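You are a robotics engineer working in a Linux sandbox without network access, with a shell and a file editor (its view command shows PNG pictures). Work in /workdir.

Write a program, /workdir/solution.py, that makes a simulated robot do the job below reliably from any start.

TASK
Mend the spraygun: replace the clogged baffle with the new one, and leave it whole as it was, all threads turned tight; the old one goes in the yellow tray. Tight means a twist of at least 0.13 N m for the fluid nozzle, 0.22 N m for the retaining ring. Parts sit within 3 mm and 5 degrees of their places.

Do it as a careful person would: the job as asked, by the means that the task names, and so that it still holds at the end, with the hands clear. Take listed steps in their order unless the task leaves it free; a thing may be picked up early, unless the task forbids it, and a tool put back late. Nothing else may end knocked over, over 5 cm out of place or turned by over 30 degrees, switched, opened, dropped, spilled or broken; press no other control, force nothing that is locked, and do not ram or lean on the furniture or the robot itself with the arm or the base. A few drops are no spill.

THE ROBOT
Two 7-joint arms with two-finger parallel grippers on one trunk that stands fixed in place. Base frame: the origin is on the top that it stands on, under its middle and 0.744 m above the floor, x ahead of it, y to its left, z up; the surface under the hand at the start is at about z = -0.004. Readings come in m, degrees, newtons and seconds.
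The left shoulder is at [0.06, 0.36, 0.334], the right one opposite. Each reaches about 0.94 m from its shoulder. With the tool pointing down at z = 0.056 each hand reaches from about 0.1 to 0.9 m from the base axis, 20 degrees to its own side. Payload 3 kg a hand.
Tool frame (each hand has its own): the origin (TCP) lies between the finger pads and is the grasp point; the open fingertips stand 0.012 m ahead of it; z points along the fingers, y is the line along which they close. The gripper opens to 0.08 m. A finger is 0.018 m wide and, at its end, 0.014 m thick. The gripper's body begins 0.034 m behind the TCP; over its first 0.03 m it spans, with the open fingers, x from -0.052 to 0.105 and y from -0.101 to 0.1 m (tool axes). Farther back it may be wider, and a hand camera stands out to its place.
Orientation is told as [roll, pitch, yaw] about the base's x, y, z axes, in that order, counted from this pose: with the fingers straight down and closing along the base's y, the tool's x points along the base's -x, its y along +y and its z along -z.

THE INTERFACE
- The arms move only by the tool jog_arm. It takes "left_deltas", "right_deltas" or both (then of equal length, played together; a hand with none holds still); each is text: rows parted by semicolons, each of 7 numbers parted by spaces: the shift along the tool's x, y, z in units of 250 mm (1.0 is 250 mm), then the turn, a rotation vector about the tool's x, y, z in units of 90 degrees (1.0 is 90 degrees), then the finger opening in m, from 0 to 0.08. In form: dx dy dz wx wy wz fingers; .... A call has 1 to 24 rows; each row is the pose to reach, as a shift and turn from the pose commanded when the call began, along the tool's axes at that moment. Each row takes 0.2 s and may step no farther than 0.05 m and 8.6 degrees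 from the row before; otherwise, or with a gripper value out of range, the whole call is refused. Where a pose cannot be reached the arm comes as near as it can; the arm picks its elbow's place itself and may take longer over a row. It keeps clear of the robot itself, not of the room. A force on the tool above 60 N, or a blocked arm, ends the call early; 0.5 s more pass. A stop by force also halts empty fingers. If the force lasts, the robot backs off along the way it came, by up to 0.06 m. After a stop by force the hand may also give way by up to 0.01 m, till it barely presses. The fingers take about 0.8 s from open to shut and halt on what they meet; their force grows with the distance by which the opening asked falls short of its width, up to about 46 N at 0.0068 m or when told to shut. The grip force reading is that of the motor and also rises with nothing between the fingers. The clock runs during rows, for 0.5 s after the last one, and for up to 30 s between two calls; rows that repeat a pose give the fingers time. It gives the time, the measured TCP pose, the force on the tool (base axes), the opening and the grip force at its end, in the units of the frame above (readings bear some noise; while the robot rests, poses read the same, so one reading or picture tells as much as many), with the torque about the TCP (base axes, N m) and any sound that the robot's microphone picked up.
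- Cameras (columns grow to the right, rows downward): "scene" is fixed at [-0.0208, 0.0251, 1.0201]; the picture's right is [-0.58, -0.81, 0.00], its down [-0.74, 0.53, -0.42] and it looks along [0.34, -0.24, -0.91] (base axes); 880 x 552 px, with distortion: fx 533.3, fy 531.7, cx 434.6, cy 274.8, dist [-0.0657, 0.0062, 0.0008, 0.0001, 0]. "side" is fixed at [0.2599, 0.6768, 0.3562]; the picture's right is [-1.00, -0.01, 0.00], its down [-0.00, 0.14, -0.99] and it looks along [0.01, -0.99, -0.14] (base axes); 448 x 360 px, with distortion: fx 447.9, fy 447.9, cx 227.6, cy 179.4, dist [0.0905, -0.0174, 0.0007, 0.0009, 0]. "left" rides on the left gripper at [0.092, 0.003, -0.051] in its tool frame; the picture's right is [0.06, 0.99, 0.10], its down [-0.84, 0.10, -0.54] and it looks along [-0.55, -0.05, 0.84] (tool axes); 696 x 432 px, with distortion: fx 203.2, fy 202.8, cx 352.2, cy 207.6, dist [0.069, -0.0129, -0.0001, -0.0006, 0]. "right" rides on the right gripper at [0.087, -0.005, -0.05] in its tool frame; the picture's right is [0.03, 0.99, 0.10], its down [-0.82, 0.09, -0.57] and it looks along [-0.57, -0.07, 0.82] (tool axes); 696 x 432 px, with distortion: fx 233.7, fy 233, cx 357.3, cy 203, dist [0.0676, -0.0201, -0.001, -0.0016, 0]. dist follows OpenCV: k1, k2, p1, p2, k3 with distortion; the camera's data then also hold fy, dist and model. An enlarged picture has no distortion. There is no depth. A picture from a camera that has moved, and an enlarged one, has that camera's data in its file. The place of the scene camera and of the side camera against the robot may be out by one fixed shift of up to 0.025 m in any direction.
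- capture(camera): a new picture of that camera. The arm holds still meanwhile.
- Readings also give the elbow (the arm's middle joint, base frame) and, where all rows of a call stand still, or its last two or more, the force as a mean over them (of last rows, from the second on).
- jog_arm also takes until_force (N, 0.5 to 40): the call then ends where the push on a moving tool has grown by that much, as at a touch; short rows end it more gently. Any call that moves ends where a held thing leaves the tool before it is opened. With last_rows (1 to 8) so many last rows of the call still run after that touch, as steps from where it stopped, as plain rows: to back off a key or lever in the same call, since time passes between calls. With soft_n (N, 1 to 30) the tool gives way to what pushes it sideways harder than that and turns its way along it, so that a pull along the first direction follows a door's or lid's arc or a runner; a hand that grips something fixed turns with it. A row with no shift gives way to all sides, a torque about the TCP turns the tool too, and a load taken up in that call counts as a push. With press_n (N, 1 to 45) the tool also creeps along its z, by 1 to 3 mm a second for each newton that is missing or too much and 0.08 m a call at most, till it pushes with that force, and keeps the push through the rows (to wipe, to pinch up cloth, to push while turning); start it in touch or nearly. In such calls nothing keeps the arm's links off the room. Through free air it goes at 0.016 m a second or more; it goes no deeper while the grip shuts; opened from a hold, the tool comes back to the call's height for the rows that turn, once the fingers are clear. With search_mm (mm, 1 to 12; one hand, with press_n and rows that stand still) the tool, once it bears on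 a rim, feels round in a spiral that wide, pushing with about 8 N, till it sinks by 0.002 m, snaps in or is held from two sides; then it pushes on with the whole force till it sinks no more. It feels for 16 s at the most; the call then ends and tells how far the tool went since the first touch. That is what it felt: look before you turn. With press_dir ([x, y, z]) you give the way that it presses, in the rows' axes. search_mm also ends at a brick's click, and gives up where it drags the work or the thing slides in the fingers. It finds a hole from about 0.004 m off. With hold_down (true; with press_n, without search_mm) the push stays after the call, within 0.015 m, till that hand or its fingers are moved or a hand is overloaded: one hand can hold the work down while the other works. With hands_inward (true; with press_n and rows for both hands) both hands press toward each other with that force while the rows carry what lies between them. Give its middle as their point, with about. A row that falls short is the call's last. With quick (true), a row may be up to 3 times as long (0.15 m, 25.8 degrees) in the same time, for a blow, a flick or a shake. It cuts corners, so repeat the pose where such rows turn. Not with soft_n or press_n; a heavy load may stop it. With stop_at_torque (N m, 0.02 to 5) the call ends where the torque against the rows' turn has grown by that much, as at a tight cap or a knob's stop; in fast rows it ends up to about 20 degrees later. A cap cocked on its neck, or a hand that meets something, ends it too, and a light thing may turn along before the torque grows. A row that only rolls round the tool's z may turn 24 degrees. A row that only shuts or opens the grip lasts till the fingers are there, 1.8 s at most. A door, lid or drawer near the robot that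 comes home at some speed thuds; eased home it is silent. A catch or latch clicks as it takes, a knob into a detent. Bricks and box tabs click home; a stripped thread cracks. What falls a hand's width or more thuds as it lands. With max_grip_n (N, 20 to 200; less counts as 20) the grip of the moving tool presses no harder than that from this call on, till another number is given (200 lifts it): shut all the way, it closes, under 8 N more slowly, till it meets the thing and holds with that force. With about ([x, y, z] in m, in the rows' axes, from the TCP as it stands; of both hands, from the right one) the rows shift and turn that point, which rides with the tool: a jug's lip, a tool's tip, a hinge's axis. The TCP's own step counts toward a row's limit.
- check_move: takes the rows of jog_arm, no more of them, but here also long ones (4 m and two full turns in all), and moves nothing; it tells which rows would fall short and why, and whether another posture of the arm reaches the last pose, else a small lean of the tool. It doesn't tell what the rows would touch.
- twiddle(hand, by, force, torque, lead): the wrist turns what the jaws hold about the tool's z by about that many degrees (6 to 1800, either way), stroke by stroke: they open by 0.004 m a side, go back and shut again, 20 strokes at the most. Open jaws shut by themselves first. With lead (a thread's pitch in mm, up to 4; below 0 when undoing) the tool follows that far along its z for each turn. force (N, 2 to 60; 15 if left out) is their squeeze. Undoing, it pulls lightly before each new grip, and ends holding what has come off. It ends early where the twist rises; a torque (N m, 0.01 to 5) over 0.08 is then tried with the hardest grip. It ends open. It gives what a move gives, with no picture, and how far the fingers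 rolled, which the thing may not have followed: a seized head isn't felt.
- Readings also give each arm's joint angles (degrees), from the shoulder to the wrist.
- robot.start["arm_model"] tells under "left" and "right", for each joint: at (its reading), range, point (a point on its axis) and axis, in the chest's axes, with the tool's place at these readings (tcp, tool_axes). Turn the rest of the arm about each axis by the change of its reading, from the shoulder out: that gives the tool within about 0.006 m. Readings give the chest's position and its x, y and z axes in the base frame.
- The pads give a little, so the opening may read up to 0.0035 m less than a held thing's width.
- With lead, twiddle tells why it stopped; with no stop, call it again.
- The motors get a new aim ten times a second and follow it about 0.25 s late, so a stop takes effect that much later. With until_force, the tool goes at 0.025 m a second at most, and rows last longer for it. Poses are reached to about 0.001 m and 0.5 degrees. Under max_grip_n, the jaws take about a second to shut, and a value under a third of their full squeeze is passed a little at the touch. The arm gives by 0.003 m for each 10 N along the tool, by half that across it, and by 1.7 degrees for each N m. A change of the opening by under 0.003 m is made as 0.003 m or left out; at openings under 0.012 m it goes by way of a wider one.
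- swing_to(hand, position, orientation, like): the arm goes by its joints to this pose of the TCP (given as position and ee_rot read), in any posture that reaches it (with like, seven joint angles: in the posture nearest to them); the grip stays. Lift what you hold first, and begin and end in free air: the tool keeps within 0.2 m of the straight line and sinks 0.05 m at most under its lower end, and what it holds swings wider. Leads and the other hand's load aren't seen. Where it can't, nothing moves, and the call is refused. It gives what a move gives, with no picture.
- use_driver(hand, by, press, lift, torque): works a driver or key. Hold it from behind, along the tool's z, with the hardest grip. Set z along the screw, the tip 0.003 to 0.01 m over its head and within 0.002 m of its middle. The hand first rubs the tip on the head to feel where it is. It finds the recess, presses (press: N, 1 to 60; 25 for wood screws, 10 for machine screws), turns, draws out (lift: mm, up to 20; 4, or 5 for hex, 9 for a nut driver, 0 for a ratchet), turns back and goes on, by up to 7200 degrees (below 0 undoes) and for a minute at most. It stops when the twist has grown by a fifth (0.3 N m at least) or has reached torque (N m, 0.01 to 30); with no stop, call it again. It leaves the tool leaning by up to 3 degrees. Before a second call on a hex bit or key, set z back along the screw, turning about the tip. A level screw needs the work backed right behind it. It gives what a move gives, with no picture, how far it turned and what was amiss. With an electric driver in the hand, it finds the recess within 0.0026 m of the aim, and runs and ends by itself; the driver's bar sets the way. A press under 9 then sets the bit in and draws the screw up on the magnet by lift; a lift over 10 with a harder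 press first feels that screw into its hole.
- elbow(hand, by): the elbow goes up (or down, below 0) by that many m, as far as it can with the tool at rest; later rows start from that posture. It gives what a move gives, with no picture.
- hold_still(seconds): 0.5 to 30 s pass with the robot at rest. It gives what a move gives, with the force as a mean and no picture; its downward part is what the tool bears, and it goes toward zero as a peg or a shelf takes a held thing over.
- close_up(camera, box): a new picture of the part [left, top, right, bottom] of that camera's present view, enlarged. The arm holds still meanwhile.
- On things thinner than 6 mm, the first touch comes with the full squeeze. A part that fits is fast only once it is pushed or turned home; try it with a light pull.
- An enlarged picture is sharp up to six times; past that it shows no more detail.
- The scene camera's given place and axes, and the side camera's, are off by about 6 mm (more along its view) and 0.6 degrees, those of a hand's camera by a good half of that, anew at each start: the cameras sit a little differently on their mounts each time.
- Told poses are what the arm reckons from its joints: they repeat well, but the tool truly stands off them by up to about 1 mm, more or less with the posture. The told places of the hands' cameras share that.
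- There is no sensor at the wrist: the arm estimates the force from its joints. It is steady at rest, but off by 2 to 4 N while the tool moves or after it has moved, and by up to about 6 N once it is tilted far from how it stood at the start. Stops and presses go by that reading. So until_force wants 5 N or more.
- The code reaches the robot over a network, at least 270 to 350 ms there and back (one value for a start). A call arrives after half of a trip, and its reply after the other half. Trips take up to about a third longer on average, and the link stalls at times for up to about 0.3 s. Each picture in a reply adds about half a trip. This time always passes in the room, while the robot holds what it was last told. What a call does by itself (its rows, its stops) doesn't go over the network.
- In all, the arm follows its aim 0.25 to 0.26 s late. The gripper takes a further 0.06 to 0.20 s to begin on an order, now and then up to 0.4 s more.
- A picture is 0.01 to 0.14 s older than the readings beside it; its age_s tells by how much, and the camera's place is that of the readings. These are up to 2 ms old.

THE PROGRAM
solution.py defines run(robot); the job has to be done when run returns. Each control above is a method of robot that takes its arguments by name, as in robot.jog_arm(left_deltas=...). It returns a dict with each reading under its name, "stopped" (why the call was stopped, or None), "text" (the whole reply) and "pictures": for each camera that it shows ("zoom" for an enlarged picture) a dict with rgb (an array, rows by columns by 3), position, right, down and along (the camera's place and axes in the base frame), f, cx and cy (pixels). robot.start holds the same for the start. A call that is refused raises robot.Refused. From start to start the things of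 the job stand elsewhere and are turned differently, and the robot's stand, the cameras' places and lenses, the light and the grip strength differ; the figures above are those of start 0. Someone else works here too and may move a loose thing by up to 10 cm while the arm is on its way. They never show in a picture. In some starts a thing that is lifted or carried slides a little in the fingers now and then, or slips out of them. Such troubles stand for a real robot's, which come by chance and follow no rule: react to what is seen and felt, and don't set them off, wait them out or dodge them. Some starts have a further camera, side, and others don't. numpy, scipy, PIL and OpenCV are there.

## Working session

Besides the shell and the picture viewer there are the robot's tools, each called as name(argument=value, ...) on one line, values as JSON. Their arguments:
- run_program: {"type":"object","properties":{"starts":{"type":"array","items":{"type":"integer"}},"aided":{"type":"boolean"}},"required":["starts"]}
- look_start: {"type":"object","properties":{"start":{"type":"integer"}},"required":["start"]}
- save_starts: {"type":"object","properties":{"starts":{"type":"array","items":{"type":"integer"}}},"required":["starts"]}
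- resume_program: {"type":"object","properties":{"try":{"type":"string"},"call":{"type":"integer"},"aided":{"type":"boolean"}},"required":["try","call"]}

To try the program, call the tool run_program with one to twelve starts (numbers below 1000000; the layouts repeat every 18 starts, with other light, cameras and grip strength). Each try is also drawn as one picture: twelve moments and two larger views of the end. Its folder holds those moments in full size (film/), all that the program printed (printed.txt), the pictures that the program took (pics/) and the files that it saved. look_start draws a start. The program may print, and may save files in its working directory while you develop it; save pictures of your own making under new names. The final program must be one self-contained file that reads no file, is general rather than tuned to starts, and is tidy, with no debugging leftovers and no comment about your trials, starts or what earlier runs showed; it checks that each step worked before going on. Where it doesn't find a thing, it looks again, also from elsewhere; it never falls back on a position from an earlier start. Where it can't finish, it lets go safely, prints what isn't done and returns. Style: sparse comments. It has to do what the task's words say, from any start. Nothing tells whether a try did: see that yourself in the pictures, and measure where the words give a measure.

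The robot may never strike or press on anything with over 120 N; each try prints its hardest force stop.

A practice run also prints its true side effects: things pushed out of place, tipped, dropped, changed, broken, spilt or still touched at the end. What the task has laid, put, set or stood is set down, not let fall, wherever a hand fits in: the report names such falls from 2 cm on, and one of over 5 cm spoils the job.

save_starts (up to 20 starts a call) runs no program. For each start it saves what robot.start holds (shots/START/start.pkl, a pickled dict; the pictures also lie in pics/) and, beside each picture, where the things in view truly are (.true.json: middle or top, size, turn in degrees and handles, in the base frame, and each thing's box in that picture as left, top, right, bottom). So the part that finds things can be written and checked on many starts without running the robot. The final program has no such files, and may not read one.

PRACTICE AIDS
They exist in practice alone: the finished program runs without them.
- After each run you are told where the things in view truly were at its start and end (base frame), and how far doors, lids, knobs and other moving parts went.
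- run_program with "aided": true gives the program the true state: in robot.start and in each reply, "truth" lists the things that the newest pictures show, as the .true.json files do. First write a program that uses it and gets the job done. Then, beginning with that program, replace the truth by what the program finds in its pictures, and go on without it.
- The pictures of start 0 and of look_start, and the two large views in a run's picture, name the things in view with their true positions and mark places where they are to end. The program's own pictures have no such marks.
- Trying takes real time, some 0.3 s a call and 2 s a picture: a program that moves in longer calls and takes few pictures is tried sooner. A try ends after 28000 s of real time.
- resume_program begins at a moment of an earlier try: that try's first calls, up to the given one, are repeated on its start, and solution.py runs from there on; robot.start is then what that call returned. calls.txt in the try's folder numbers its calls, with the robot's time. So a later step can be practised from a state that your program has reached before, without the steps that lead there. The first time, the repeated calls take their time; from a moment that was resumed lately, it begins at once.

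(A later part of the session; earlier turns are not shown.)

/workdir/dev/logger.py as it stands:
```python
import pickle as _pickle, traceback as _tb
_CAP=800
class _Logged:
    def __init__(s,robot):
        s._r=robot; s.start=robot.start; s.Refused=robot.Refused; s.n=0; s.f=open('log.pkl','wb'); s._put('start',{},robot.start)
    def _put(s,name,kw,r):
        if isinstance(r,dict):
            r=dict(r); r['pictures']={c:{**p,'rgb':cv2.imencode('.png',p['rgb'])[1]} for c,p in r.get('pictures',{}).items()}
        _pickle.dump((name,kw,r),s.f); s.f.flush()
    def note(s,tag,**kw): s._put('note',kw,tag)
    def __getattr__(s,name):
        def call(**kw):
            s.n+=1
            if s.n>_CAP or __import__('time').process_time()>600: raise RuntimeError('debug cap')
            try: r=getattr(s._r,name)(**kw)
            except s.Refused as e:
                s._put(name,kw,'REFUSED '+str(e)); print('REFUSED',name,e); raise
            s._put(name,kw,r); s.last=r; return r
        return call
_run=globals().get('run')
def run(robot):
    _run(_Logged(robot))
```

```bash
cd /workdir && cat dev/src/g_job.py
```

```text
# ---------------------------------------------------------------- looking

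FAINT, SEEN, CLEAR, SURE = 0.27, 0.34, 0.42, 0.52


class Eyes:
    def __init__(self, robot, bench, hands):
        self.bench, self.hands = bench, hands
        self.cameras = [Camera(robot, "scene")] + [arm.camera for arm in hands.arms]
        self.spots = self.first_views = None

    def survey(self, lookout=None):
        """A picture from each camera, with the empty hands at a lookout if one is given."""
        for arm in sorted(self.hands.arms, key=lambda arm: arm is not self.hands.working):
            if lookout and not arm.load:
                self.hands.send(arm, lookout)
                arm.open()
        return [self.capture(camera) for camera in self.cameras]

    def capture(self, camera):
        return camera.capture().without([solid for arm in self.hands.arms for solid in arm.solids()])

    def take_stock(self):
        """Finds the gun and the things round it, and trues the cameras up on the gun's head."""
        bench, hands = self.bench, self.hands
        hands.rise()
        table = plan_grid((0.27, 0), 0.18, 0.3, bench.table)
        for camera, view in zip(self.cameras, self.survey(LOOKOUTS[0])):
            colours = view.without(MAST + PEDESTALS).sample(table).reshape(-1, 3)
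            camera.grey = np.median(colours[colours.min(1) > 0], axis=0)
        pads = [arm.camera.sight_pads() for arm in hands.arms]
        views = self.find_head()
        bench.find_gun(bench.head.body, views)
        bench.find_easel(views)
        heads = {arm: self.measure_head(arm, sightings) for arm, sightings in zip(hands.arms, pads)}
        heads = {arm: head for arm, head in heads.items() if head}
        if not heads:
            raise Trouble("no hand got a close look at the gun's head")
        first, last = list(heads.values())[0], list(heads.values())[-1]
        bench.scale = (first.scale + last.scale) / 2
        bench.head.body = Body(first.shape, (first.origin + last.origin) / 2,
                               turn(UP * (first.yaw + wrap(last.yaw - first.yaw, 180) / 2)), bench.scale)
        bench.table = bench.head.body.origin[2] - NECK_HEIGHT * bench.scale
        for arm, head in heads.items():
            arm.gun = Body(NECK_SHAPE, head.origin, scale=bench.scale)
        for part in (bench.old, bench.nozzle, bench.cap, bench.ring):
            part.body = bench.seat(part, bench.head.body)
        self.survey(LOOKOUTS[0])
        self.align_scene()
        views = self.survey()
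        bench.find_gun(bench.head.body, views)
        bench.find_easel(views)
        bench.find_tins(views[1:])
        bench.find_tray(views)
        hands.choose_postures()
        self.spots, self.first_views = bench.free_spots(views), views
        places = bench.likely_places(bench.block, views)
        blocks = self.sightings(bench.block, [place for place in places if level_gap(place[1], bench.gun.origin) < 0.35][:4])
        bench.block.body = blocks[0] if blocks else None

    def align_scene(self):
        head, scene = self.bench.head, self.cameras[0]
        view = scene.close_up(head.body.middle, 0.085)
        seen = view and spot(view, [head.body], head.colour, 0.055, view.axes[:, 2], 0, (0, 0, 0))
        if seen and seen.support > SEEN:
            scene.correction[:3] += scene.told().axes.T @ (head.body.origin - seen.body.origin)

    def sight_head(self, camera, point, within):
        """The head stands the higher over the table, the bigger the gun is."""
        bench, view = self.bench, camera.close_up(point, 0.04 + within)
        if view is None:
            return None
        ray, guesses = unit(point - view.origin), []
        for scale in (1.05, 0.9, 0.95, 1.0, 1.1, 1.15):
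            body = Body(bench.head.shape, UP * (bench.table + NECK_HEIGHT * scale), scale=scale)
            middle = point + ray * (body.middle[2] - point[2]) / ray[2]
            guesses += bench.head.spun(body.moved(middle - body.middle))
        seen = spot(view, guesses, bench.head.colour, within, UP, 0.004, (0, 0, 0))
        return seen if seen.support > SEEN else None

    def find_head(self):
        for lookout in LOOKOUTS:
            places = self.bench.head_places(self.survey(lookout))[:6]
            for _, point, i in sorted(places, key=lambda place: 0.2 * (place[2] == 0) - place[0]):
                seen = self.sight_head(self.cameras[i], point, 0.025)
                if seen:
                    self.bench.head.body, self.bench.scale = seen.body, seen.body.scale
                    self.align_scene()
                    return self.survey()
        raise Trouble("the spray gun was not found")

    def measure_head(self, arm, pads):
        """Views the head from three sides, and solves for its place and size and the camera's error."""
        hands, camera, head = self.hands, arm.camera, self.bench.head.body
        sightings = []
        for height, sides in ((0.13, (-50, 0, 50)), (0.07, (-100, -70, -40)), (0.07, (0, 20, -20)), (0.07, (100, 70, 40))):
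            poses = [make_pose(head.middle + UP * height, arm.chain.easy_yaw(head.middle) + side) for side in sides]
            if not any(hands.ranked(arm, [[pose]], arm.width, (), head.middle) and hands.travel(arm, [pose])
                       for pose in poses):
                return None
            seen = self.sight_head(camera, head.middle, 0.2 * height)
            if seen:
                head = seen.body
                sightings.append((seen.edges, seen.edges.view, camera.told().axes))
        if len(sightings) < 3:
            return None

        def scene(x):
            body = head.moved(x[6:9], UP * x[9], x[10])
            return [(edges, camera.nudged(view, axes, x), *(pad or [body])) for edges, view, axes, *pad in sightings + pads]

        x = refine(scene, [0.002] * 3 + [0.4] * 3 + [0.005] * 3 + [5, 0.04], blurs=(8, 6, 4, 3, 2, 2, 1.4, 1, 1, 0.8))
        head = scene(x)[0][2]
        if min(edges.support(head) for edges, _, _ in sightings) < SEEN:
            return None
        camera.correction += x[:6]
        return head

    def screens(self, part):
        bench = self.bench
        return ([bench.gun] + [other.body for other in bench.parts if other.body and other is not part]
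                + bench.block_solids() * (part is not bench.block))

    def sight_loose(self, camera, part, point, within):
        """A part may lie flat, or propped up by something."""
        view, screens = camera.close_up(point, part.shape.radius * MM + 0.014 + within), self.screens(part)
        if view is None:
            return NOTHING

        def best_of(bodies, give, twists):
            return surest([polish(view, body, part.colour, UP, give, twists, screens) for body in bodies])

        flat = spot(view, self.bench.lies(part, point), part.colour, within, UP, 0.3 * MM, (1, 1, 8), screens)
        axis, ray = flat.body.axes[:, 2], unit(flat.body.middle - view.origin)
        if flat.body.lean > 45:
            rolled = [flat.body.moved(side * unit(np.cross(axis, UP))) for side in (-0.0045, 0.0045)]
            flat = surest([flat, best_of(rolled, 0.3 * MM, (1, 1, 8))])
        unclear = FAINT - 0.1 < flat.support < CLEAR and view.range_to(point) < 0.3
        propped = best_of([flat.body.moved(-ray * nearer, unit(np.cross(axis, ray)) * tip) for nearer, tip in
                           (grid([0, 0.008], range(-60, 61, 20)) if unclear else [(0, 0)])], 0.003, (8, 8, 8))
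        return propped if propped.support > max(flat.support + 0.07, SEEN + 0.03) else flat

    def sight_on_gun(self, arm, part):
        seat = self.bench.seat(part, arm.gun)
        view = arm.camera.close_up(seat.middle + UP * 0.004, seat.reach + 0.012)
        guesses = part.spun(seat) + [seat.moved(UP * 0.006, 20 * heading(side)) for side in range(0, 360, 45)]
        guesses += [seat.moved(UP * part.thread.length * MM)] if part.thread else []
        seen = spot(view, guesses, part.colour, 0.014, unit((view.origin - seat.origin) * [1, 1, 0]), 0.15 * MM,
                    (4, 4, 10), self.screens(part))
        return seen if seen.body.origin[2] > seat.origin[2] - 0.005 else NOTHING

    def look_at(self, part, arm=None, within=0.014):
        """Looks from near whether a part is about where it was last seen, and just how it lies."""
        bench, hands = self.bench, self.hands
        arm = hands.peer_at(part.body.middle, bench.stacked(part), [arm] if arm else hands.arms)
        if arm is None:
            return False
        if bench.on_gun(part.body):
            seen = self.sight_on_gun(arm, part)
        else:
            seen = self.sight_loose(arm.camera, part, part.body.middle, within)
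        if seen.support < FAINT or seen.support < SEEN and np.linalg.norm(seen.body.middle - part.body.middle) > 0.003:
            return False
        part.seen_as(seen.body)
        return True

    def sight_in_hand(self, arm, within):
        """Between the fingers, the load can only slide and pitch."""
        part, colour = arm.load, arm.load.colour._replace(brightness=(0, 9))
        view = arm.camera.in_tool_frame(arm.camera.close_up(arm.carried(part.hold).middle, part.hold.reach + within))
        ray, fingers = unit(part.hold.middle - view.origin), finger_solids(arm.width)
        guesses = [part.hold.moved(ray * depth, Y_AXIS * pitch) for depth in (*np.arange(0, 0.6 * within, 0.004), -0.004)
                   for pitch in (0, -8, 8, -16, 16, -28, 28)]
        slid = spot(view, guesses, colour, within, ray, 0.002, (1, 8, 3), fingers).body
        slid = polish(view, squared_up(slid), colour, Y_AXIS, 0.5 * MM, (0.3, 4, 1), fingers)
        kept = surest([polish(view, hold, colour, X_AXIS, 0.1 * MM, (0.3, 1, 1), fingers)
                       for hold in (part.spun(part.hold) if part.thread else [part.hold])])
        return slid if slid.support > kept.support + 0.06 else kept

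    def look_in_hand(self, arm):
        for within, least in ((0.01, SEEN), (0.028, CLEAR)):
            seen = self.sight_in_hand(arm, within)
            if seen.support > least:
                arm.load.hold = seen.body
                return

    def sightings(self, part, places):
        """The bodies that the cameras make out at likely places, the surest first."""
        found = []
        for _, point, i in places:
            seen = self.sight_loose(self.cameras[i], part, point, 0.026)
            if seen.support > FAINT:
                found.append(seen)
                if seen.support > SURE:
                    break
        return [seen.body for seen in sorted(found, key=lambda seen: -seen.support)]

    def locate(self, part):
        """Looks for a part where it should be, or under where it fell, and then all over."""
        bench, last = self.bench, part.body
        guesses = [(last, 0.014)] * bool(last)
        if part.lost:
            guesses = [(bench.seat(part), 0.014)] * int(level_gap(last.middle, bench.gun.origin) < 0.03)
            last = last.moved(UP * (bench.floor(last.middle)[2] - last.bottom))
            guesses, part.lost = guesses + [(last, 0.04)], False
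        for part.body, within in guesses:
            if self.look_at(part, within=within):
                return
        tried = bench.likely_places(part, self.first_views)[:20] if last else []
        for lookout in [None] * bool(last) + LOOKOUTS:
            views = self.survey(lookout)
            if lookout:
                bench.find_tray(views)
            places = sorted(bench.likely_places(part, views), key=lambda place: -place[0] * 0.6 ** sum(
                level_gap(place[1], point) < 0.015 for _, point, _ in tried))[:8 if lookout else 3]
            likeliest = [bench.lies(part, point)[0] for _, point, _ in places[:1]]
            for part.body in self.sightings(part, places)[:2] + likeliest:
                if self.look_at(part, within=0.024):
                    return
            tried, part.body = tried + places * bool(lookout), last
        raise Trouble(f"the {part.name} was not found")

    def find_tray(self):
        if not any(self.bench.find_tray(self.survey(lookout)) for lookout in LOOKOUTS):
            raise Trouble("the yellow tray was not found")


# ---------------------------------------------------------------- places for a part

class Place:
    """Somewhere to put a part: it may be set down at these leans, and goes in by depth."""

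    leans, depth, slack = (0, -12, 12, -24, 24, -34, 34), 0.0, 0.004

    def __init__(self, eyes, part, cost=0):
        self.eyes, self.bench, self.part, self.cost = eyes, eyes.bench, part, cost

    def neighbours(self):
        return []

    def yaws(self, hold, tilt):
        return YAWS

    def pose(self, hold, point, yaw, tilt):
        axes = tool_axes(make_pose(point, yaw, tilt))
        lift = self.part.shape.radius * hold.scale * MM * np.hypot(*(axes @ hold.axes[:, 2])[:2])
        return make_pose(point + UP * lift - axes @ hold.on_axis(self.part.foot), yaw, tilt)

    def way(self, pose):
        return way_to(pose, 0.016, 0.05)

    def ways(self, arm, hold):
        tilts = [wrap(upright_tilt(hold) + lean) for lean in self.leans]
        tilts = [tilt for tilt in tilts if abs(tilt) < 88 and abs(tilt) <= abs(tilts[0]) + 0.1]
        return [(point, [self.way(self.pose(hold, point, yaw, tilt)) for tilt in tilts for yaw in self.yaws(hold, tilt)])
                for point in self.points(arm)]

    def expected(self, held):
        """How the part will stand once it is let go."""
        foot = held.on_axis(self.part.foot)
        foot[2] -= self.part.shape.radius * held.scale * MM * np.sin(np.radians(held.lean))
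        axes = turn(unit(np.cross(held.axes[:, 2], UP)) * held.lean) @ held.axes
        return Body(held.shape, foot - UP * self.part.foot * held.scale * MM, axes, held.scale)


class OnTable(Place):
    room, choices = 0.13, 2

    def points(self, arm):
        bench, spots = self.bench, self.eyes.spots
        tall = bench.gun_solids() + bench.easel + MAST + PEDESTALS
        cost = np.linalg.norm((spots - bench.gun.origin)[:, :2], axis=1)
        for solids, height, wanted in ((tall, 0.05, self.room), (bench.solids([self.part]) + FOOTPLATES, 0.005, 0.075)):
            cost += 8 * np.maximum(wanted - np.min([solid.distance(spots + UP * height) for solid in solids], axis=0), 0)
        cost += 5 * np.maximum(np.abs(np.linalg.norm((spots - arm.chain.points[0])[:, :2], axis=1) - 0.5) - 0.15, 0)
        cost += 5 * np.maximum(0.14 - spots[:, 0], 0) + [bench.in_tray(spot) for spot in spots]
        for _ in range(self.choices):
            best = spots[cost.argmin()]
            cost += np.linalg.norm(spots - best, axis=1) < 0.4 * self.room
            yield best

    def confirm(self, arm, point):
        view = self.eyes.capture(arm.camera)
        tones = view.tones(plan_grid(point, 0.022, 0.022, point[2]))
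        if (tones[..., 1] > 0.3).mean() > 0.15 or tones[..., 2].std() > 0.2 * tones[..., 2].mean():
            self.eyes.spots = self.eyes.spots[np.linalg.norm(self.eyes.spots - point, axis=1) > 0.05]
< truncated lines 287-534 >
...nd(self, arm, way):
        arm.move(way[0], stride=0.01)
        if not (arm.ease_to(way[1], 0.005) and arm.ease_to(way[2], 0.004)):
            self.hands.failures.append((arm, way[2]))
            raise Trouble("the fingers met something on their way down")
        arm.settle(way[2])

    def recentre(self, arm, part, pose):
        """The hand wanders over the strokes of a twiddle, and its wrist can run out of room."""
        arm.open(self.opening(part))
        arm.move(at_height(pose, max(pose[2], arm.point[2])), stride=0.004)
        if arm.point[2] > pose[2] + MM:
            arm.ease_to(pose, 0.002)

    def comes_away(self, arm, part):
        arm.shut(part.grip)
        return not arm.feel(shifted(arm.pose, UP * 0.008), 0.001, 9)

    def unscrew(self, arm, part, pose):
        """A part can catch at the very end of its thread; a quarter turn forward frees it."""
        thread = part.thread
        undone = (part.body.origin - self.bench.seat(part, arm.gun).origin)[2] / MM
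        pose = shifted(pose, -UP * undone * MM)
        for _ in range(10):
            if undone > thread.length - 0.8 and self.comes_away(arm, part):
                return
            rolled, stopped = arm.twiddle(by=-1080, force=60, lead=-thread.pitch)
            undone += thread.pitch * rolled / 360
            if "come off" in stopped:
                return
            if arm.point[2] > pose[2] + (thread.length + 4) * MM:
                break
            if "too hard" in stopped and undone > 1:
                arm.twiddle(by=90, force=25, lead=thread.pitch)
            elif rolled < 500:
                self.recentre(arm, part, shifted(pose, UP * min(undone, thread.length) * MM))
        raise Trouble(f"the {part.name} did not come off its thread")

    def pick(self, part, places):
        threaded = part.thread and OnGun(self.eyes, part).holds(part.body)
        arm, way = self.close_in(part, places, (0,) if threaded else TILTS)
        hold = hold_at(part.body, arm.point, arm.axes)
        if threaded:
            self.unscrew(arm, part, way[2])
        elif abs(arm.shut(part.grip) - part.width * self.bench.scale * MM) > 0.004:
            raise Trouble(f"the fingers did not close on the {part.name}")
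        self.lift(arm, part, hold, way)

    def lift(self, arm, part, hold, way):
        arm.load, part.hold, part.body, part.fallen = part, hold, None, False
        start = arm.pose
        arm.move(shifted(start, way[1][:3] - way[2][:3]), shifted(start, way[0][:3] - way[2][:3]), stride=0.006)

    def lower(self, arm, place, pose):
        """Lowers the load till it bears on something; tells whether that is as deep as it should go."""
        entry = shifted(pose, UP * (place.depth + 0.004))
        if not arm.ease_to(entry, 0.005):
            return False
        arm.settle(entry)
        for _ in range(3):
            touched = arm.feel(shifted(pose, -UP * (place.slack + 0.004)), 0.0015 + place.depth / 40)
            if arm.point[2] < pose[2] + place.slack:
                return touched
            arm.move(at_height(pose, arm.point[2] + 0.002))
        if place.depth:
            arm.stand(8, press_n=9, search_mm=3, press_dir=(-UP @ arm.axes).round(3).tolist())
        return arm.point[2] < pose[2] + place.slack

    def put(self, arm, places):
        part = arm.load
        self.eyes.look_in_hand(arm)
        _, way, place, point = self.carry(arm, places)
        place.confirm(arm, point)
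        near = [other for other in place.points(arm) if level_gap(other, point) < 0.012]
        if not near:
            raise Trouble(f"the place for the {part.name} has changed")
        lean = way[0][4] - upright_tilt(part.hold)
        self.eyes.look_in_hand(arm)
        tilt = wrap(upright_tilt(part.hold) + lean)
        if abs(tilt - way[0][4]) > 8:
            raise Trouble(f"the {part.name} has turned in the fingers")
        yaw = way[0][3] + min((wrap(yaw - way[0][3]) for yaw in place.yaws(part.hold, tilt)), key=abs)
        self.set_down(arm, place, place.way(place.pose(part.hold, near[0], yaw, tilt)))

    def set_down(self, arm, place, way):
        part = arm.load
        arm.move(way[0], stride=0.01)
        if not (arm.ease_to(way[1], 0.005) and self.lower(arm, place, way[2])):
            self.hands.failures.append((arm, way[2]))
            arm.move(at_height(arm.pose, max(way[1][2], arm.point[2])), way[0], stride=0.006)
            raise Trouble(f"the {part.name} did not go into its place")
        part.body = place.expected(arm.carried(part.hold))
        place.cost *= 2.5
        arm.open(arm.width + 0.013)
        arm.move(way[1], way[0], stride=0.012)

    def fetch(self, part):
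        """Moves a part that no proper grip reaches into the open: by any grip, and lying as it does."""
        for _, arm, way, _ in self.grasps(part, TILTS, anyhow=True)[:8]:
            arm.open(self.opening(part, anyhow=True))
            if self.hands.travel(arm, way):
                self.descend(arm, way)
                arm.shut(part.grip)
                self.lift(arm, part, in_frame(part.body, arm.point, arm.axes), way)
                setting = self.carry(arm, [Lying(self.eyes, part, [way[0][4] - upright_tilt(part.hold)])])
                self.set_down(arm, setting.place, setting.way)
                return True
        return False

    def drags(self, part):
        """(cost, arm, way) for dragging a part toward more room under one fingertip of the open jaws."""
        body, hands, presses, drags = part.body, self.hands, [], []
        top = np.array([*body.middle[:2], body.world(part.shape.creases[0])[:, 2].max()])
        rim = 0.9 * part.shape.radius * body.scale * MM * (abs(wrap(body.lean, 180)) < 15)
        for yaw, tilt, side, off_middle in grid(YAWS, TILTS, [-1, 1], list({0, rim})):
            fingertip = (-PAD_HALF * np.sign(tilt), side * (FULL_OPENING / 2 + 0.007 + off_middle), PAD_MIDDLE + PAD_HALF)
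            point = top - tool_axes(make_pose(top, yaw, tilt)) @ fingertip
            presses.append(way_to(make_pose(point, yaw, tilt), 0.008, 0.05))
        sweeps = self.bench.ways_out(part)
        for arm in hands.arms:
            ways = [way + [shifted(way[-1], sweep / 2), shifted(way[-1], sweep)]
                    for _, way in hands.ranked(arm, presses, FULL_OPENING, [part], top) for sweep in sweeps]
            drags += [(cost + 300 * self.bench.crampedness(body.middle + way[4][:3] - way[2][:3]), arm, way)
                      for cost, way in hands.ranked(arm, ways, FULL_OPENING, [part], top, len(sweeps))]
        return sorted(drags, key=lambda drag: drag[0])

    def drag(self, part):
        for _, arm, way in self.drags(part)[:8]:
            arm.open()
            if self.hands.travel(arm, way):
                if arm.ease_to(way[1], 0.005):
                    arm.feel(shifted(way[2], -UP * 0.005), 0.0015)
                    start = arm.pose
                    arm.feel(at_height(way[4], start[2]), 0.003, 20)
                    part.body = part.body.moved(arm.pose[:3] - start[:3])
                    arm.move(at_height(arm.pose, way[1][2]), way[1], way[0], stride=0.01)
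                return

    def bring(self, part, *places):
        """Takes a part to one of the places, by way of others if need be, till it is seen there.

        One that has merely fallen there is set down properly.
        """
        hands, stopovers, tries = self.hands, self.stopovers(part), 0
        for attempts_left in range(self.ATTEMPTS, -1, -1):
            try:
                if not hands.working.load:
                    self.eyes.locate(part)
                    if any(place.holds(part.body) for place in places) and not (part.fallen and attempts_left > 4):
                        return
                    if not attempts_left:
                        break
                    tries = 0
                    self.pick(part, [*places, *stopovers])
                tries += 1
                self.put(hands.working, [*places, *stopovers] if tries % 3 else stopovers)
            except self.troubles as trouble:
                self.recover(trouble)
        raise Trouble(f"the {part.name} could not be brought to its place")

    def stopovers(self, part):
        """Places from which a part can be taken anew, with a better grip."""
        bench, eyes = self.bench, self.eyes
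        rests = [InRest(eyes, rest, 300) for rest in (bench.block, bench.old)]
        return ((rests if part is bench.nozzle else [OnTable(eyes, part, 200)])
                + [OnGun(eyes, part, 300), OnItsSide(eyes, part, 600)])

    def recover(self, trouble):
        print(f"{trouble}; trying again")
        try:
            self.hands.back_off()
        except self.troubles as further:
            print(further)

    def firm_up(self, arm, part, pose):
        """A last slow stroke with the hardest grip, till the twist is ample; a new grip could turn the part back."""
        strokes = ([yawed(pose, first), yawed(pose, last)] for first, last in ((30, -26), (56, 0), (0, -56), (14, -14)))
        for stroke in islice(filter(arm.can_follow, strokes), 1):
            self.recentre(arm, part, stroke[0])
            idle, twists = 5, []
            for step in arm.steps(stroke, 1.0, 2.01):
                if len(twists) == idle:
                    arm.shut(200)
                arm.move(step)
                twists.append(arm.read("moment")[2])
                if len(twists) > idle + 1 and np.mean(twists[-2:]) - np.mean(twists[:idle]) > part.thread.torque + 0.27:
                    break

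    def tighten(self, part, margin):
        """Screws a part down till it has taken its twist, with a margin, and is seen on its seat."""
        arm, way = self.close_in(part, [], (0,))
        thread, seat = part.thread, self.bench.seat(part, arm.gun)
        proud, stops = (part.body.origin - seat.origin)[2] / MM, 0
        home = shifted(way[2], -UP * proud * MM)
        for _ in range(14):
            by, force, lead = (360, 25, thread.pitch) if proud > 0 else (120 if stops else 240, 45, 0.2)
            rolled, stopped = arm.twiddle(by=by, force=force, lead=lead, torque=round(margin * thread.torque, 3))
            stops += "torque" in stopped
            proud = 0 if "torque" in stopped else proud - thread.pitch * rolled / 360
            if stops == 2 or proud < -3 * thread.pitch:
                break
            pose = shifted(home, UP * max(proud, 0) * MM)
            if stopped and "torque" not in stopped or np.linalg.norm(arm.point - pose[:3]) > 0.002:
                self.recentre(arm, part, pose)
        self.firm_up(arm, part, home)
        arm.open(self.opening(part))
        arm.move(at_height(arm.pose, way[0][2]), stride=0.012)
        part.body = seat
        if not (self.eyes.look_at(part, arm) and part.body.origin[2] < seat.origin[2] + 1.0 * MM):
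            raise Trouble(f"the {part.name} did not screw down to its seat")
        if not stops:
            raise Trouble(f"the {part.name} did not take its twist")

    def cap_is_square(self):
        cap = self.bench.cap
        if not self.eyes.look_at(cap):
            raise Trouble("the air cap is not seen under the ring")
        return abs(self.bench.cap_turn(cap.body)) < 3

    def square_cap(self):
        """The ring can drag the air cap round; its horns have to point as they did."""
        cap = self.bench.cap
        for _ in range(3):
            if self.cap_is_square():
                return
            arm, way = self.close_in(cap, [], (0,))
            arm.shut(cap.grip)
            arm.move(yawed(way[2], -self.bench.cap_turn(cap.body)))
            arm.open(self.opening(cap))
            arm.move(at_height(arm.pose, way[0][2]), stride=0.012)

    def fit(self, part):
        for margin in (1.6, 1.6, 1.3, 1.1):
            self.bring(part, OnGun(self.eyes, part))
            try:
                if part is self.bench.ring:
                    self.square_cap()
                if part.thread:
                    self.tighten(part, margin)
                if part is not self.bench.ring or self.cap_is_square():
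                    return
            except self.troubles as trouble:
                self.recover(trouble)
        raise Trouble(f"the {part.name} does not sit as it should")

    def take_nozzle_out(self):
        """The nozzle waits in its rest or, where no hand gets at that, in the new baffle."""
        bench, eyes = self.bench, self.eyes
        rests = [InRest(eyes, bench.block), InRest(eyes, bench.new, 150)]
        for _ in range(3):
            if self.plan(bench.nozzle, rests, (0,)):
                break
            self.bring(bench.new, Elsewhere(eyes, bench.new))
        self.bring(bench.nozzle, *rests)

    def fit_baffle(self):
        bench = self.bench
        if bench.new in bench.stacked(bench.nozzle):
            self.bring(bench.nozzle, InRest(self.eyes, bench.old))
        self.fit(bench.new)

    def steps(self):
        bench, eyes = self.bench, self.eyes
        return [("find the gun", eyes.take_stock),
                ("find the new baffle", lambda: eyes.locate(bench.new)),
                ("take the retaining ring off", lambda: self.bring(bench.ring, OnTable(eyes, bench.ring))),
                ("take the air cap off", lambda: self.bring(bench.cap, OnTable(eyes, bench.cap))),
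                ("take the fluid nozzle out", self.take_nozzle_out),
                ("put the clogged baffle in the tray", lambda: self.bring(bench.old, InTray(eyes, bench.old))),
                ("fit the new baffle", self.fit_baffle),
                ("fit and tighten the fluid nozzle", lambda: self.fit(bench.nozzle)),
                ("fit the air cap", lambda: self.fit(bench.cap)),
                ("fit and tighten the retaining ring", lambda: self.fit(bench.ring)),
                ("see that the clogged baffle is in the tray", lambda: self.bring(bench.old, InTray(eyes, bench.old)))]

    def leave(self):
        """Sets down what is still held, at worst straight under the hand, and takes the hands clear."""
        for attempt in range(5):
            try:
                arm = self.hands.working
                if arm.load and attempt < 2:
                    self.put(arm, self.stopovers(arm.load))
                elif arm.load:
                    start = arm.pose
                    arm.feel(at_height(start, self.bench.table), 0.005)
                    arm.open(arm.width + 0.013)
                    arm.move(start, stride=0.012)
                return self.hands.send(arm, ASIDE)
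            except self.troubles as trouble:
                self.recover(trouble)


def run(robot):
    job = Job(robot)
    steps = job.steps()
    try:
        while steps:
            steps[0][1]()
            print(f"done: {steps.pop(0)[0]}")
    except job.troubles as trouble:
        print(f"stopped: {trouble}")
        print("not done: " + "; ".join(name for name, _ in steps))
    job.leave()
```

```bash
cd /workdir && sed -n 285,536p dev/src/g_job.py
```

```text
        if (tones[..., 1] > 0.3).mean() > 0.15 or tones[..., 2].std() > 0.2 * tones[..., 2].mean():
            self.eyes.spots = self.eyes.spots[np.linalg.norm(self.eyes.spots - point, axis=1) > 0.05]

    def holds(self, body):
        return not self.bench.on_gun(body)


class Elsewhere(OnTable):
    def __init__(self, eyes, part):
        super().__init__(eyes, part)
        self.origin = part.body.origin

    def holds(self, body):
        return level_gap(body.origin, self.origin) > 0.03


class Lying(OnTable):
    room, choices = 0.2, 4

    def __init__(self, eyes, part, leans, cost=0):
        super().__init__(eyes, part, cost)
        self.leans = leans

    def pose(self, hold, point, yaw, tilt):
        held = in_frame(hold, 0, tool_axes(make_pose(point, yaw, tilt)).T)
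        return make_pose(point - [*held.middle[:2], held.bottom], yaw, tilt)

    def expected(self, held):
        return held


class OnItsSide(Lying):
    """The part lies with its top toward a side from which a leaning hand can take it, to stand it up."""

    def __init__(self, eyes, part, cost):
        super().__init__(eyes, part, (90, -90, 75, -75, 105, -105, 50, -50, 40, -40), cost)
        self.open_sides = lru_cache(self.open_sides)

    def open_sides(self, *point):
        hands = self.eyes.hands
        ways = [self.way(make_pose(point + UP * 0.014, *angles)) for angles in grid(YAWS, [min(TILTS), max(TILTS)])]
        return np.array([bearing(-tool_axes(way[0])[:, 2]) for arm in hands.arms
                         for _, way in hands.ranked(arm, ways, FULL_OPENING / 2, [self.part], point, len(ways))])

    def ways(self, arm, hold):
        self.leans = sorted(self.leans, key=lambda lean: (abs(lean) != 90, abs(wrap(upright_tilt(hold) + lean))))
        for point, ways in super().ways(arm, hold):
            tops = [bearing(tool_axes(way[0]) @ hold.axes[:, 2]) for way in ways]
            yield point, [way for way, top in zip(ways, tops) if np.any(np.abs(wrap(self.open_sides(*point) - top)) < 8)]


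class InTray(Place):
    def points(self, arm):
        if self.bench.tray is None:
            self.eyes.find_tray()
        tray = self.bench.tray
        return [self.bench.floor(tray.centre + tray.axes[:, 0] * shift) for shift in (0, -0.025, 0.025)]

    def confirm(self, arm, point):
        bench, tray = self.bench, self.bench.tray
        seen = bench.find_tray([self.eyes.capture(arm.camera)], point)
        if not seen or level_gap(bench.tray.centre, tray.centre) > 0.02:
            self.eyes.find_tray()
        else:
            bench.tray = tray

    def holds(self, body):
        return self.bench.in_tray(body.middle, 0.008) and body.bottom < self.bench.table + 0.012


class InRest(Place):
    """The nozzle stands with its stem in the hole of another thing."""

    leans, depth, slack = (0, -8, 8, -16, 16), 0.01, 0.003

    def __init__(self, eyes, rest, cost=0):
        super().__init__(eyes, eyes.bench.nozzle, cost)
        self.rest = rest

    def neighbours(self):
        return [self.rest]

    def points(self, arm):
        body = self.rest.body
        return [body.on_axis(body.shape.high)] if body and body.lean < 10 and not self.bench.on_gun(body) else []

    def confirm(self, arm, point):
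        if not self.eyes.look_at(self.rest, arm):
            self.rest.body = None

    def holds(self, body):
        bench = self.bench
        return not bench.on_gun(body) and (self.rest is bench.new or bench.new not in bench.stacked(self.part))


class OnGun(Place):
    leans, slack = (0,), 0.0018

    def __init__(self, eyes, part, cost=0):
        super().__init__(eyes, part, cost)
        self.start = (part.thread.length if part.thread else 0) * self.bench.scale * MM
        top = max([NECK_SHAPE.high] + [other.seat + other.shape.high for other in self.neighbours() if other is not part])
        self.depth = (top - part.seat) * self.bench.scale * MM - self.start

    def neighbours(self):
        return self.bench.fitted()

    def points(self, arm):
        return [self.bench.seat(self.part, arm.gun).on_axis(self.part.foot) + UP * self.start] if arm.gun else []

    def yaws(self, hold, tilt):
        if self.part is not self.bench.cap:
            return YAWS
        yaw = self.bench.head.body.yaw - bearing(tool_axes(make_pose(UP, 0, tilt)) @ hold.axes[:, 0])
        return [yaw]

    def way(self, pose):
        return way_to(pose, max(self.depth + 0.02, 0.05), 0.015)

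    def confirm(self, arm, point):
        pass

    def holds(self, body):
        off = body.origin - self.bench.seat(self.part, self.eyes.hands.working.gun).origin
        turned = abs(self.bench.cap_turn(body)) * (self.part is self.bench.cap)
        return np.hypot(*off[:2]) < 0.0025 and -0.002 < off[2] < self.start + 0.002 and body.lean < 6 and turned < 3


# ---------------------------------------------------------------- the job

CAP_OVER_RING = 13.0
Grasp = namedtuple("Grasp", "cost arm way short")
Setting = namedtuple("Setting", "cost way place point")


class Job:
    ATTEMPTS = 9

    def __init__(self, robot):
        self.troubles = (Trouble, robot.Refused)
        self.bench = Bench()
        self.hands = Hands(robot, self.bench)
        self.eyes = Eyes(robot, self.bench, self.hands)

    def opening(self, part, anyhow=False):
        return 2 * part.body.reach + 0.006 if anyhow else part.width * self.bench.scale * MM + 0.013

    def grasp(self, part, yaw, tilt, short=0.0):
        """The way in to a grip on a part; a leaning hand may stop short of its middle."""
        body, axes = part.body, tool_axes(make_pose(UP, yaw, tilt))
        slant = np.arccos(np.clip(axes[:, 2] @ body.axes[:, 2], -1, 1))
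        tip = CAP_OVER_RING if part is self.bench.cap and self.bench.ring in self.bench.fitted() else part.tip
        pad = body.on_axis(tip) + body.axes[:, 2] * PAD_HALF * (1 + 0.25 * abs(np.sin(2 * slant)))
        if body.lean > 50 and part is not self.bench.nozzle:
            pad = body.on_axis(min(6 if body.lean > 135 else 14, part.shape.high / 2))
        if self.bench.on_gun(body):
            return OnGun(self.eyes, part).way(make_pose(pad - PAD_MIDDLE * axes[:, 2], yaw, tilt))
        lowest = PAD_HALF * np.abs(axes[2]).sum()
        pad[2] = max(pad[2], self.bench.floor(pad)[2] + lowest + 0.0022)
        pad -= short * unit(axes[:, 2].round(6) * [1, 1, 0])
        return way_to(make_pose(pad - PAD_MIDDLE * axes[:, 2], yaw, tilt), 0.016, 0.05)

    def grasps(self, part, tilts, anyhow=False):
        """The grips on a part, the cheapest first. Where room is short, the most hopeful ones are varied finely."""
        body, hands = part.body, self.hands
        aligned = 15 < body.lean < 165 and not anyhow
        yaws = [bearing(body.axes[:, 2]) + side for side in (0, 180)] if aligned else YAWS
        arms = [arm for arm in hands.arms if arm.gun or not self.bench.on_gun(body)]

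        def rated(arm, angles, short=0.0, **options):
            ways = [self.grasp(part, yaw, tilt, short) for yaw, tilt in angles]
            ways = hands.ranked(arm, ways, self.opening(part, anyhow), self.bench.stacked(part), body.middle, **options)
            return [Grasp(cost + hands.switching(arm) + short / MM * 6, arm, way, short) for cost, way in ways]

        grasps = [grasp for arm in arms for grasp in rated(arm, grid(yaws, tilts))]
        if all(grasp.cost > EASY for grasp in grasps):
            changes = grid([0] if aligned else [-5, 0, 5], [-7, -5, -2.5, 0, 3, 6] if len(tilts) > 1 else [0])
            for arm in arms:
                hopeful = rated(arm, grid(yaws, tilts), each=4, least=-0.018 if anyhow else -0.012)[:8]
                angles = [grasp.way[0][3:] + change for grasp in hopeful for change in changes]
                grasps += [grasp for short in (0, 0.004, 0.008)[:2 + anyhow] for grasp in rated(arm, angles, short)]
        return sorted(grasps, key=lambda grasp: grasp.cost)

    def setting(self, arm, hold, place):
        """The cheapest way to set a held part down at a place."""
        best = Setting(np.inf, None, place, None)
        skip = [place.part] + place.neighbours()
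        for rank, (point, ways) in enumerate(place.ways(arm, hold)):
            for cost, way in self.hands.ranked(arm, ways, self.opening(place.part), skip, point, 1):
                tilt = way[0][4]
                cost += place.cost + 15 * rank + 4 * abs(wrap(tilt - upright_tilt(hold), 90)) + 12 * max(0, abs(tilt) - 50)
                if cost < best.cost:
                    best = Setting(cost, way, place, point)
        return best

    def plan(self, part, places, tilts):
        """The cheapest grip from which a part can be set down at one of the places, with that way and the hold."""
        best, lowest, known = None, np.inf, {}
        for grasp in self.grasps(part, tilts):
            hold = hold_at(part.body, grasp.way[-1][:3], tool_axes(grasp.way[-1]))
            if not places:
                return grasp, None, hold
            for place in places:
                key = grasp.arm, place, round(upright_tilt(hold) / 4), round(place.yaws(hold, 0)[0])
                if grasp.cost + place.cost < lowest:
                    known[key] = known.get(key) or self.setting(grasp.arm, hold, place)
                    if grasp.cost + known[key].cost < lowest:
                        lowest, best = grasp.cost + known[key].cost, (grasp, known[key].way, hold)
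        return best

    def reach_for(self, part, places, tilts):
        for _ in range(8):
            plan = self.plan(part, places, tilts)
            if plan is None:
                break
            grasp, onward, hold = plan
            grasp.arm.open(min(grasp.arm.opening, self.opening(part)))
            if self.hands.travel(grasp.arm, grasp.way, onward, part, hold):
                return grasp
        if not self.bench.on_gun(part.body) and not self.fetch(part):
            self.drag(part)
        raise Trouble(f"no good grip was found on the {part.name}")

    def carry(self, arm, places):
        for _ in range(8):
            best = Setting(np.inf, None, None, None)
            for place in places:
                if place.cost < best.cost:
                    best = min(best, self.setting(arm, arm.load.hold, place), key=lambda setting: setting.cost)
            if best.way is None:
                break
            if self.hands.travel(arm, best.way):
                return best
        raise Trouble(f"no way was found to set the {arm.load.name} down")

    def close_in(self, part, places, tilts=TILTS):
        """Brings open fingers round a part, with a last look from just above it."""
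        _, arm, way, short = self.reach_for(part, places, tilts)
        before = part.body
        if self.hands.sees(arm, arm.pose, before.middle, self.bench.solids(self.bench.stacked(part))):
            if not self.eyes.look_at(part, arm) or np.linalg.norm(part.body.middle - before.middle) > 0.008:
                raise Trouble(f"the {part.name} has been moved")
        if part.thread and OnGun(self.eyes, part).holds(part.body):
            part.body = Body(part.shape, [*arm.gun.origin[:2], part.body.origin[2]], scale=self.bench.scale)
        way = self.grasp(part, *way[-1][3:], short)
        arm.open(self.opening(part))
        self.descend(arm, way)
        return arm, way

    def descend(self, arm, way):
        arm.move(way[0], stride=0.01)
        if not (arm.ease_to(way[1], 0.005) and arm.ease_to(way[2], 0.004)):
```

```bash
cd /workdir && cat dev/curve.py | head -60; cat dev/build.py; cat dev/debug.py; cat dev/mk.sh
```

```text
_CAP=1500
def run(robot):
    robot=_R[0]=_Logged(robot); J=Job(robot); B=J.bench; S=J.steps(); out={}
    def ty(q):
        t=[t for t in robot.last['truth'] if t['name']==q.name]
        return t[0]['yaw'] if t else np.nan
    def study(q,torques):
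        J.eyes.locate(q); arm,way=J.close_in(q,[],(0,)); p=way[2]; D=out[q.name]={}
        robot.capture(camera=arm.side)
        def sweep(tag,angles):
            M=D[tag]=[]
            for a in angles:
                arm.follow([make_pose(p[:3],p[3]+a,p[4])],trust=0.2)
                M.append((a,wrap(bearing(arm.axes[:,1])-90-p[3]),arm.read('moment')[2],ty(q),float(arm.read('grip_force'))))
                if 'sound' in robot.last['text']: _say(q.name,tag,a,robot.last['text'].split('sound')[1][:80])
        A=[*range(0,60,3),*range(60,-90,-3),*range(-90,61,3)]
        sweep('open',A[:101]); arm.shut(200); arm.stand(3); sweep('shut',A)
        T=D['tw']=[]
        for X in torques:
            J.recentre(arm,q,p); arm.twiddle(by=-100,force=60,lead=-0.2); J.recentre(arm,q,p); row=[X,ty(q)]
            for by in(240,60,60):
                r=arm.twiddle(by=by,force=45,lead=0.2,torque=X); row.append((r[0],r[1][:12],ty(q)))
                if 'sound' in robot.last['text']: _say(q.name,X,robot.last['text'].split('sound')[1][:80])
            T.append(row)
        arm.open(J.opening(q)); arm.move(at_height(arm.pose,way[0][2]),stride=.012)
        _pickle.dump(out,open('curve.pkl','wb'))
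    S[0][1](); S[1][1](); study(B.ring,(.35,.35,.5,.7)); S[2][1](); S[3][1](); study(B.nozzle,(.2,.2,.3,.45))
import glob,sys
src=''.join(open(f).read() for f in sorted(glob.glob('/workdir/dev/src/*.py'))).rstrip()+'\n'
open('/workdir/dev/sol.py','w').write(src)
if len(sys.argv)>1:
    extra='' if sys.argv[1]=='final' else '\n\n'+open('/workdir/dev/logger.py').read()+''.join('\n\n'+open(f).read() for f in sys.argv[1:] if f!='log')
    open('/workdir/solution.py','w').write(src+extra)
print(len(src.splitlines()),'lines')
import time as _time, os as _os
np.set_printoptions(precision=1,suppress=True,linewidth=200)
_os.makedirs('fit',exist_ok=True)
_dbg=open('debug.txt','w'); _R=[None]
def _say(*a): print('[%d]'%_R[0].n,*a,file=_dbg,flush=True)
_print=print
def print(*a,**k):
    _print(*a,**k)
    if 'file' not in k: _say('##',*a)
_spot=spot
def spot(view,guesses,colour,within,normal,give,twists,screens=()):
    t=_time.process_time(); r=_spot(view,guesses,colour,within,normal,give,twists,screens); b=r.body
    name={id(RING_SHAPE):'ring',id(CAP_SHAPE):'cap',id(NOZZLE_SHAPE):'nozzle',id(BAFFLE_SHAPE):'baffle',id(BLOCK_SHAPE):'block'}.get(id(b.shape),'head')
    import sys; who=sys._getframe(1).f_code.co_name
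    _say(who,name,'sup %.2f'%r.support,'o',b.origin*1000,'d',(b.origin-guesses[0].origin)*1000,'lean %.1f yaw %.1f s %.3f rng %.2f n %d t %.1f'%(upright_tilt(b) if 'hand' in who else b.lean,b.yaw,b.scale,view.range_to(b.middle),len(guesses),_time.process_time()-t))
    e=r.edges; im=np.clip(e.view.rgb,0,255).astype(np.uint8)[...,::-1]; k=400/im.shape[0]
    im=cv2.resize(im,(400,400),interpolation=cv2.INTER_CUBIC); uv,n=e.of_body(b,screens)
    if len(uv):
        for p,q in zip((uv+.5)*k-.5,e.across(uv,n,np.linspace(-1,1,5)).max(1)): cv2.circle(im,(int(p[0]*16),int(p[1]*16)),8,(0,255,0) if q>.4 else (0,0,255),-1,cv2.LINE_AA,4)
    cv2.putText(im,'%.2f'%r.support,(3,395),0,0.6,(255,0,255),2)
    cv2.imwrite('fit/%04d_%s_%s.jpg'%(_R[0].n,name,who.split('_')[-1]),im)
    _R[0].note('spot',name=name,who=who,support=r.support,body=(b.origin,b.axes,b.scale),cam=(view.origin,view.axes,view.grey),guess=(guesses[0].origin,guesses[0].axes))
    return r
def _trace(cls,name,fmt):
    f=getattr(cls,name)
    def g(self,*a,**k):
        t=_time.process_time(); r=f(self,*a,**k)
        m=fmt(self,a,k,r)
        if m is not None: _say(name,*m,*(['t %.1f'%(_time.process_time()-t)] if _time.process_time()-t>1 else []))
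        return r
    setattr(cls,name,g)
_P=lambda p:np.r_[p[:3]*1000,p[3:]]
_trace(Arm,'twiddle',lambda s,a,k,r:(s.side,k,r,s.point*1000,'w %.1f'%(s.width*1000)))
_trace(Arm,'shut',lambda s,a,k,r:(s.side,'w %.1f'%(r*1000),s.read('grip_force'),s.point*1000))
_trace(Arm,'feel',lambda s,a,k,r:(s.side,'TOUCH',(s.point-a[0][:3])*1000,s.read('force')) if r else None)
_trace(Job,'lower',lambda s,a,k,r:(type(a[1]).__name__,r,'off',(a[0].point-a[2][:3])*1000,_P(a[2])))
_trace(Job,'reach_for',lambda s,a,k,r:(a[0].name,r.arm.side,round(r.cost),r.short,_P(r.way[-1]),r.arm.joints))
_trace(Eyes,'measure_head',lambda s,a,k,r:(a[0].side,len(a[1]),r and (r.origin*1000,round(r.yaw,1),round(r.scale,3)),_P(a[0].camera.correction)))
_trace(Eyes,'take_stock',lambda s,a,k,r:('table %.1f gun %.1f'%(s.bench.table*1000,s.bench.gun.yaw),_P(s.cameras[0].correction),'easel',[(e.centre*1000,round(bearing(e.axes[:,0]))) for e in s.bench.easel[1:]]))
_trace(Bench,'find_tray',lambda s,a,k,r:(r,r and (s.tray.centre*1000,round(bearing(s.tray.axes[:,0])))))
_trace(Hands,'travel',lambda s,a,k,r:None if r else ('FAILED',a[0].side,_P(s.failures[-1][1]),_R[0].last['text'][:200] if 'short' in _R[0].last['text'] else 'model'))
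_trace(Arm,'can_follow',lambda s,a,k,r:None if r else (s.side,_P(a[0][-1]),len(a[0]),_R[0].last['text'].split('(',1)[-1][:80]))
_trace(Job,'carry',lambda s,a,k,r:(type(r.place).__name__,round(r.cost),_P(r.way[-1])))
_trace(Eyes,'look_in_hand',lambda s,a,k,r:('=> o',a[0].load.hold.origin*1000,'lean %.1f'%upright_tilt(a[0].load.hold)))
def run(robot):
    _R[0]=_Logged(robot); _run(_R[0]); _say('cpu',_time.process_time())
_trace(Job,'fetch',lambda s,a,k,r:(a[0].name,))
#!/bin/bash
# usage: mk.sh script "list" [args]  -> runs on two cpus
export OMP_NUM_THREADS=1 OPENBLAS_NUM_THREADS=1; cd /workdir/dev; python3 build.py >/dev/null
s=$1; l=$2; shift; shift
timeout ${TO:-560} python3 $s "list($l)[0::2]" "$@" > /tmp/m0.txt 2>&1 &
timeout ${TO:-560} python3 $s "list($l)[1::2]" "$@" > /tmp/m1.txt 2>&1; wait; cat /tmp/m0.txt /tmp/m1.txt
```

```bash
cd /workdir && dev/mk.sh mock.py "range(18)" | grep -v LIMIT | cut -c1-120 | tail -60
```

```text
0 OK calls 245 40 fails 0 cpu 11  rin:l(-104,0)>OnTable(-60,0) cap:l(-104,0)>OnTable(-120,0) noz:l(-104,0)>InRestnoz(-75
2 OK calls 245 40 fails 0 cpu 13  rin:l(-105,0)>OnTable(-74,0) cap:l(-105,0)>OnTable(-75,0) noz:l(-105,0)>InRestnoz(-90,
4 OK calls 251 42 fails 0 cpu 10  rin:l(-120,0)>OnTable(-105,0) cap:l(-120,0)>OnTable(-105,0) noz:r(45,0)>InRestnoz(150,
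6 OK calls 290 49 fails 0 cpu 24  rin:l(-119,0)>OnTable(-105,0) cap:l(-119,0)>OnTable(-105,0) new:l*(-174,-28)>Elsewhere
8 OK calls 249 42 fails 0 cpu 16  rin:l(-105,0)>OnTable(-90,0) cap:l(-105,0)>OnTable(-150,0) noz:l(-105,0)>InRestnoz(-89
10 OK calls 276 46 fails 0 cpu 17  rin:r(75,0)>OnTable(105,0) cap:r(105,10)>OnTable(90,9) noz:r(75,0)>InRestnew(150,0) c
12 OK calls 258 47 fails 1 cpu 43  rin:l(-119,0)>OnTable(-105,0) cap:l(-119,10)>OnTable(-119,10) noz:r(120,0)>InRestnoz(
14 OK calls 254 42 fails 0 cpu 18  rin:r(105,0)>OnTable(119,0) cap:r(105,0)>OnTable(120,0) noz:r(105,0)>InRestnoz(105,0)
16 OK calls 250 43 fails 0 cpu 13  rin:l(-105,0)>OnTable(-75,0) cap:l(-105,0)>OnTable(-59,0) noz:l(-105,0)>InRestnoz(-75
1 OK calls 265 43 fails 0 cpu 14  rin:l(-135,0)>OnTable(-120,0) cap:l(-135,0)>OnTable(-119,0) noz:l(-135,0)>InRestnew(-1
3 OK calls 245 40 fails 0 cpu 17  rin:l(-105,0)>OnTable(-59,0) cap:l(-105,0)>OnTable(-29,0) noz:l(-105,0)>InRestnoz(-75,
5 OK calls 296 51 fails 0 cpu 28  rin:r(90,0)>OnTable(104,0) cap:r(90,0)>OnTable(120,0) new:r*(-5,-28)>Elsewhere(89,-28)
7 OK calls 245 39 fails 0 cpu 16  rin:l(-105,0)>OnTable(-135,0) cap:l(-105,0)>OnTable(-30,0) noz:l(-105,0)>InRestnoz(-30
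9 OK calls 251 42 fails 0 cpu 20  rin:r(120,0)>OnTable(105,0) cap:r(119,-10)>OnTable(150,-9) noz:r(120,0)>InRestnoz(120,
11 OK calls 269 45 fails 0 cpu 10  rin:l(-104,0)>OnTable(-89,0) cap:l(-104,0)>OnTable(-75,0) noz:l(-104,0)>InRestnew(-10
13 OK calls 269 51 fails 0 cpu 16  rin:l(-120,0)>OnTable(-105,0) cap:l(-120,0)>OnTable(-165,0) noz:r(120,0)>InRestnoz(24
15 OK calls 258 43 fails 0 cpu 14  rin:l(-120,0)>OnTable(-75,0) cap:l(-120,0)>OnTable(-150,0) noz:r(119,0)>InRestnoz(120
17 OK calls 249 41 fails 0 cpu 11  rin:l(-104,0)>OnTable(-120,0) cap:l(-104,0)>OnTable(-60,0) noz:l(-104,0)>InRestnoz(-7
```

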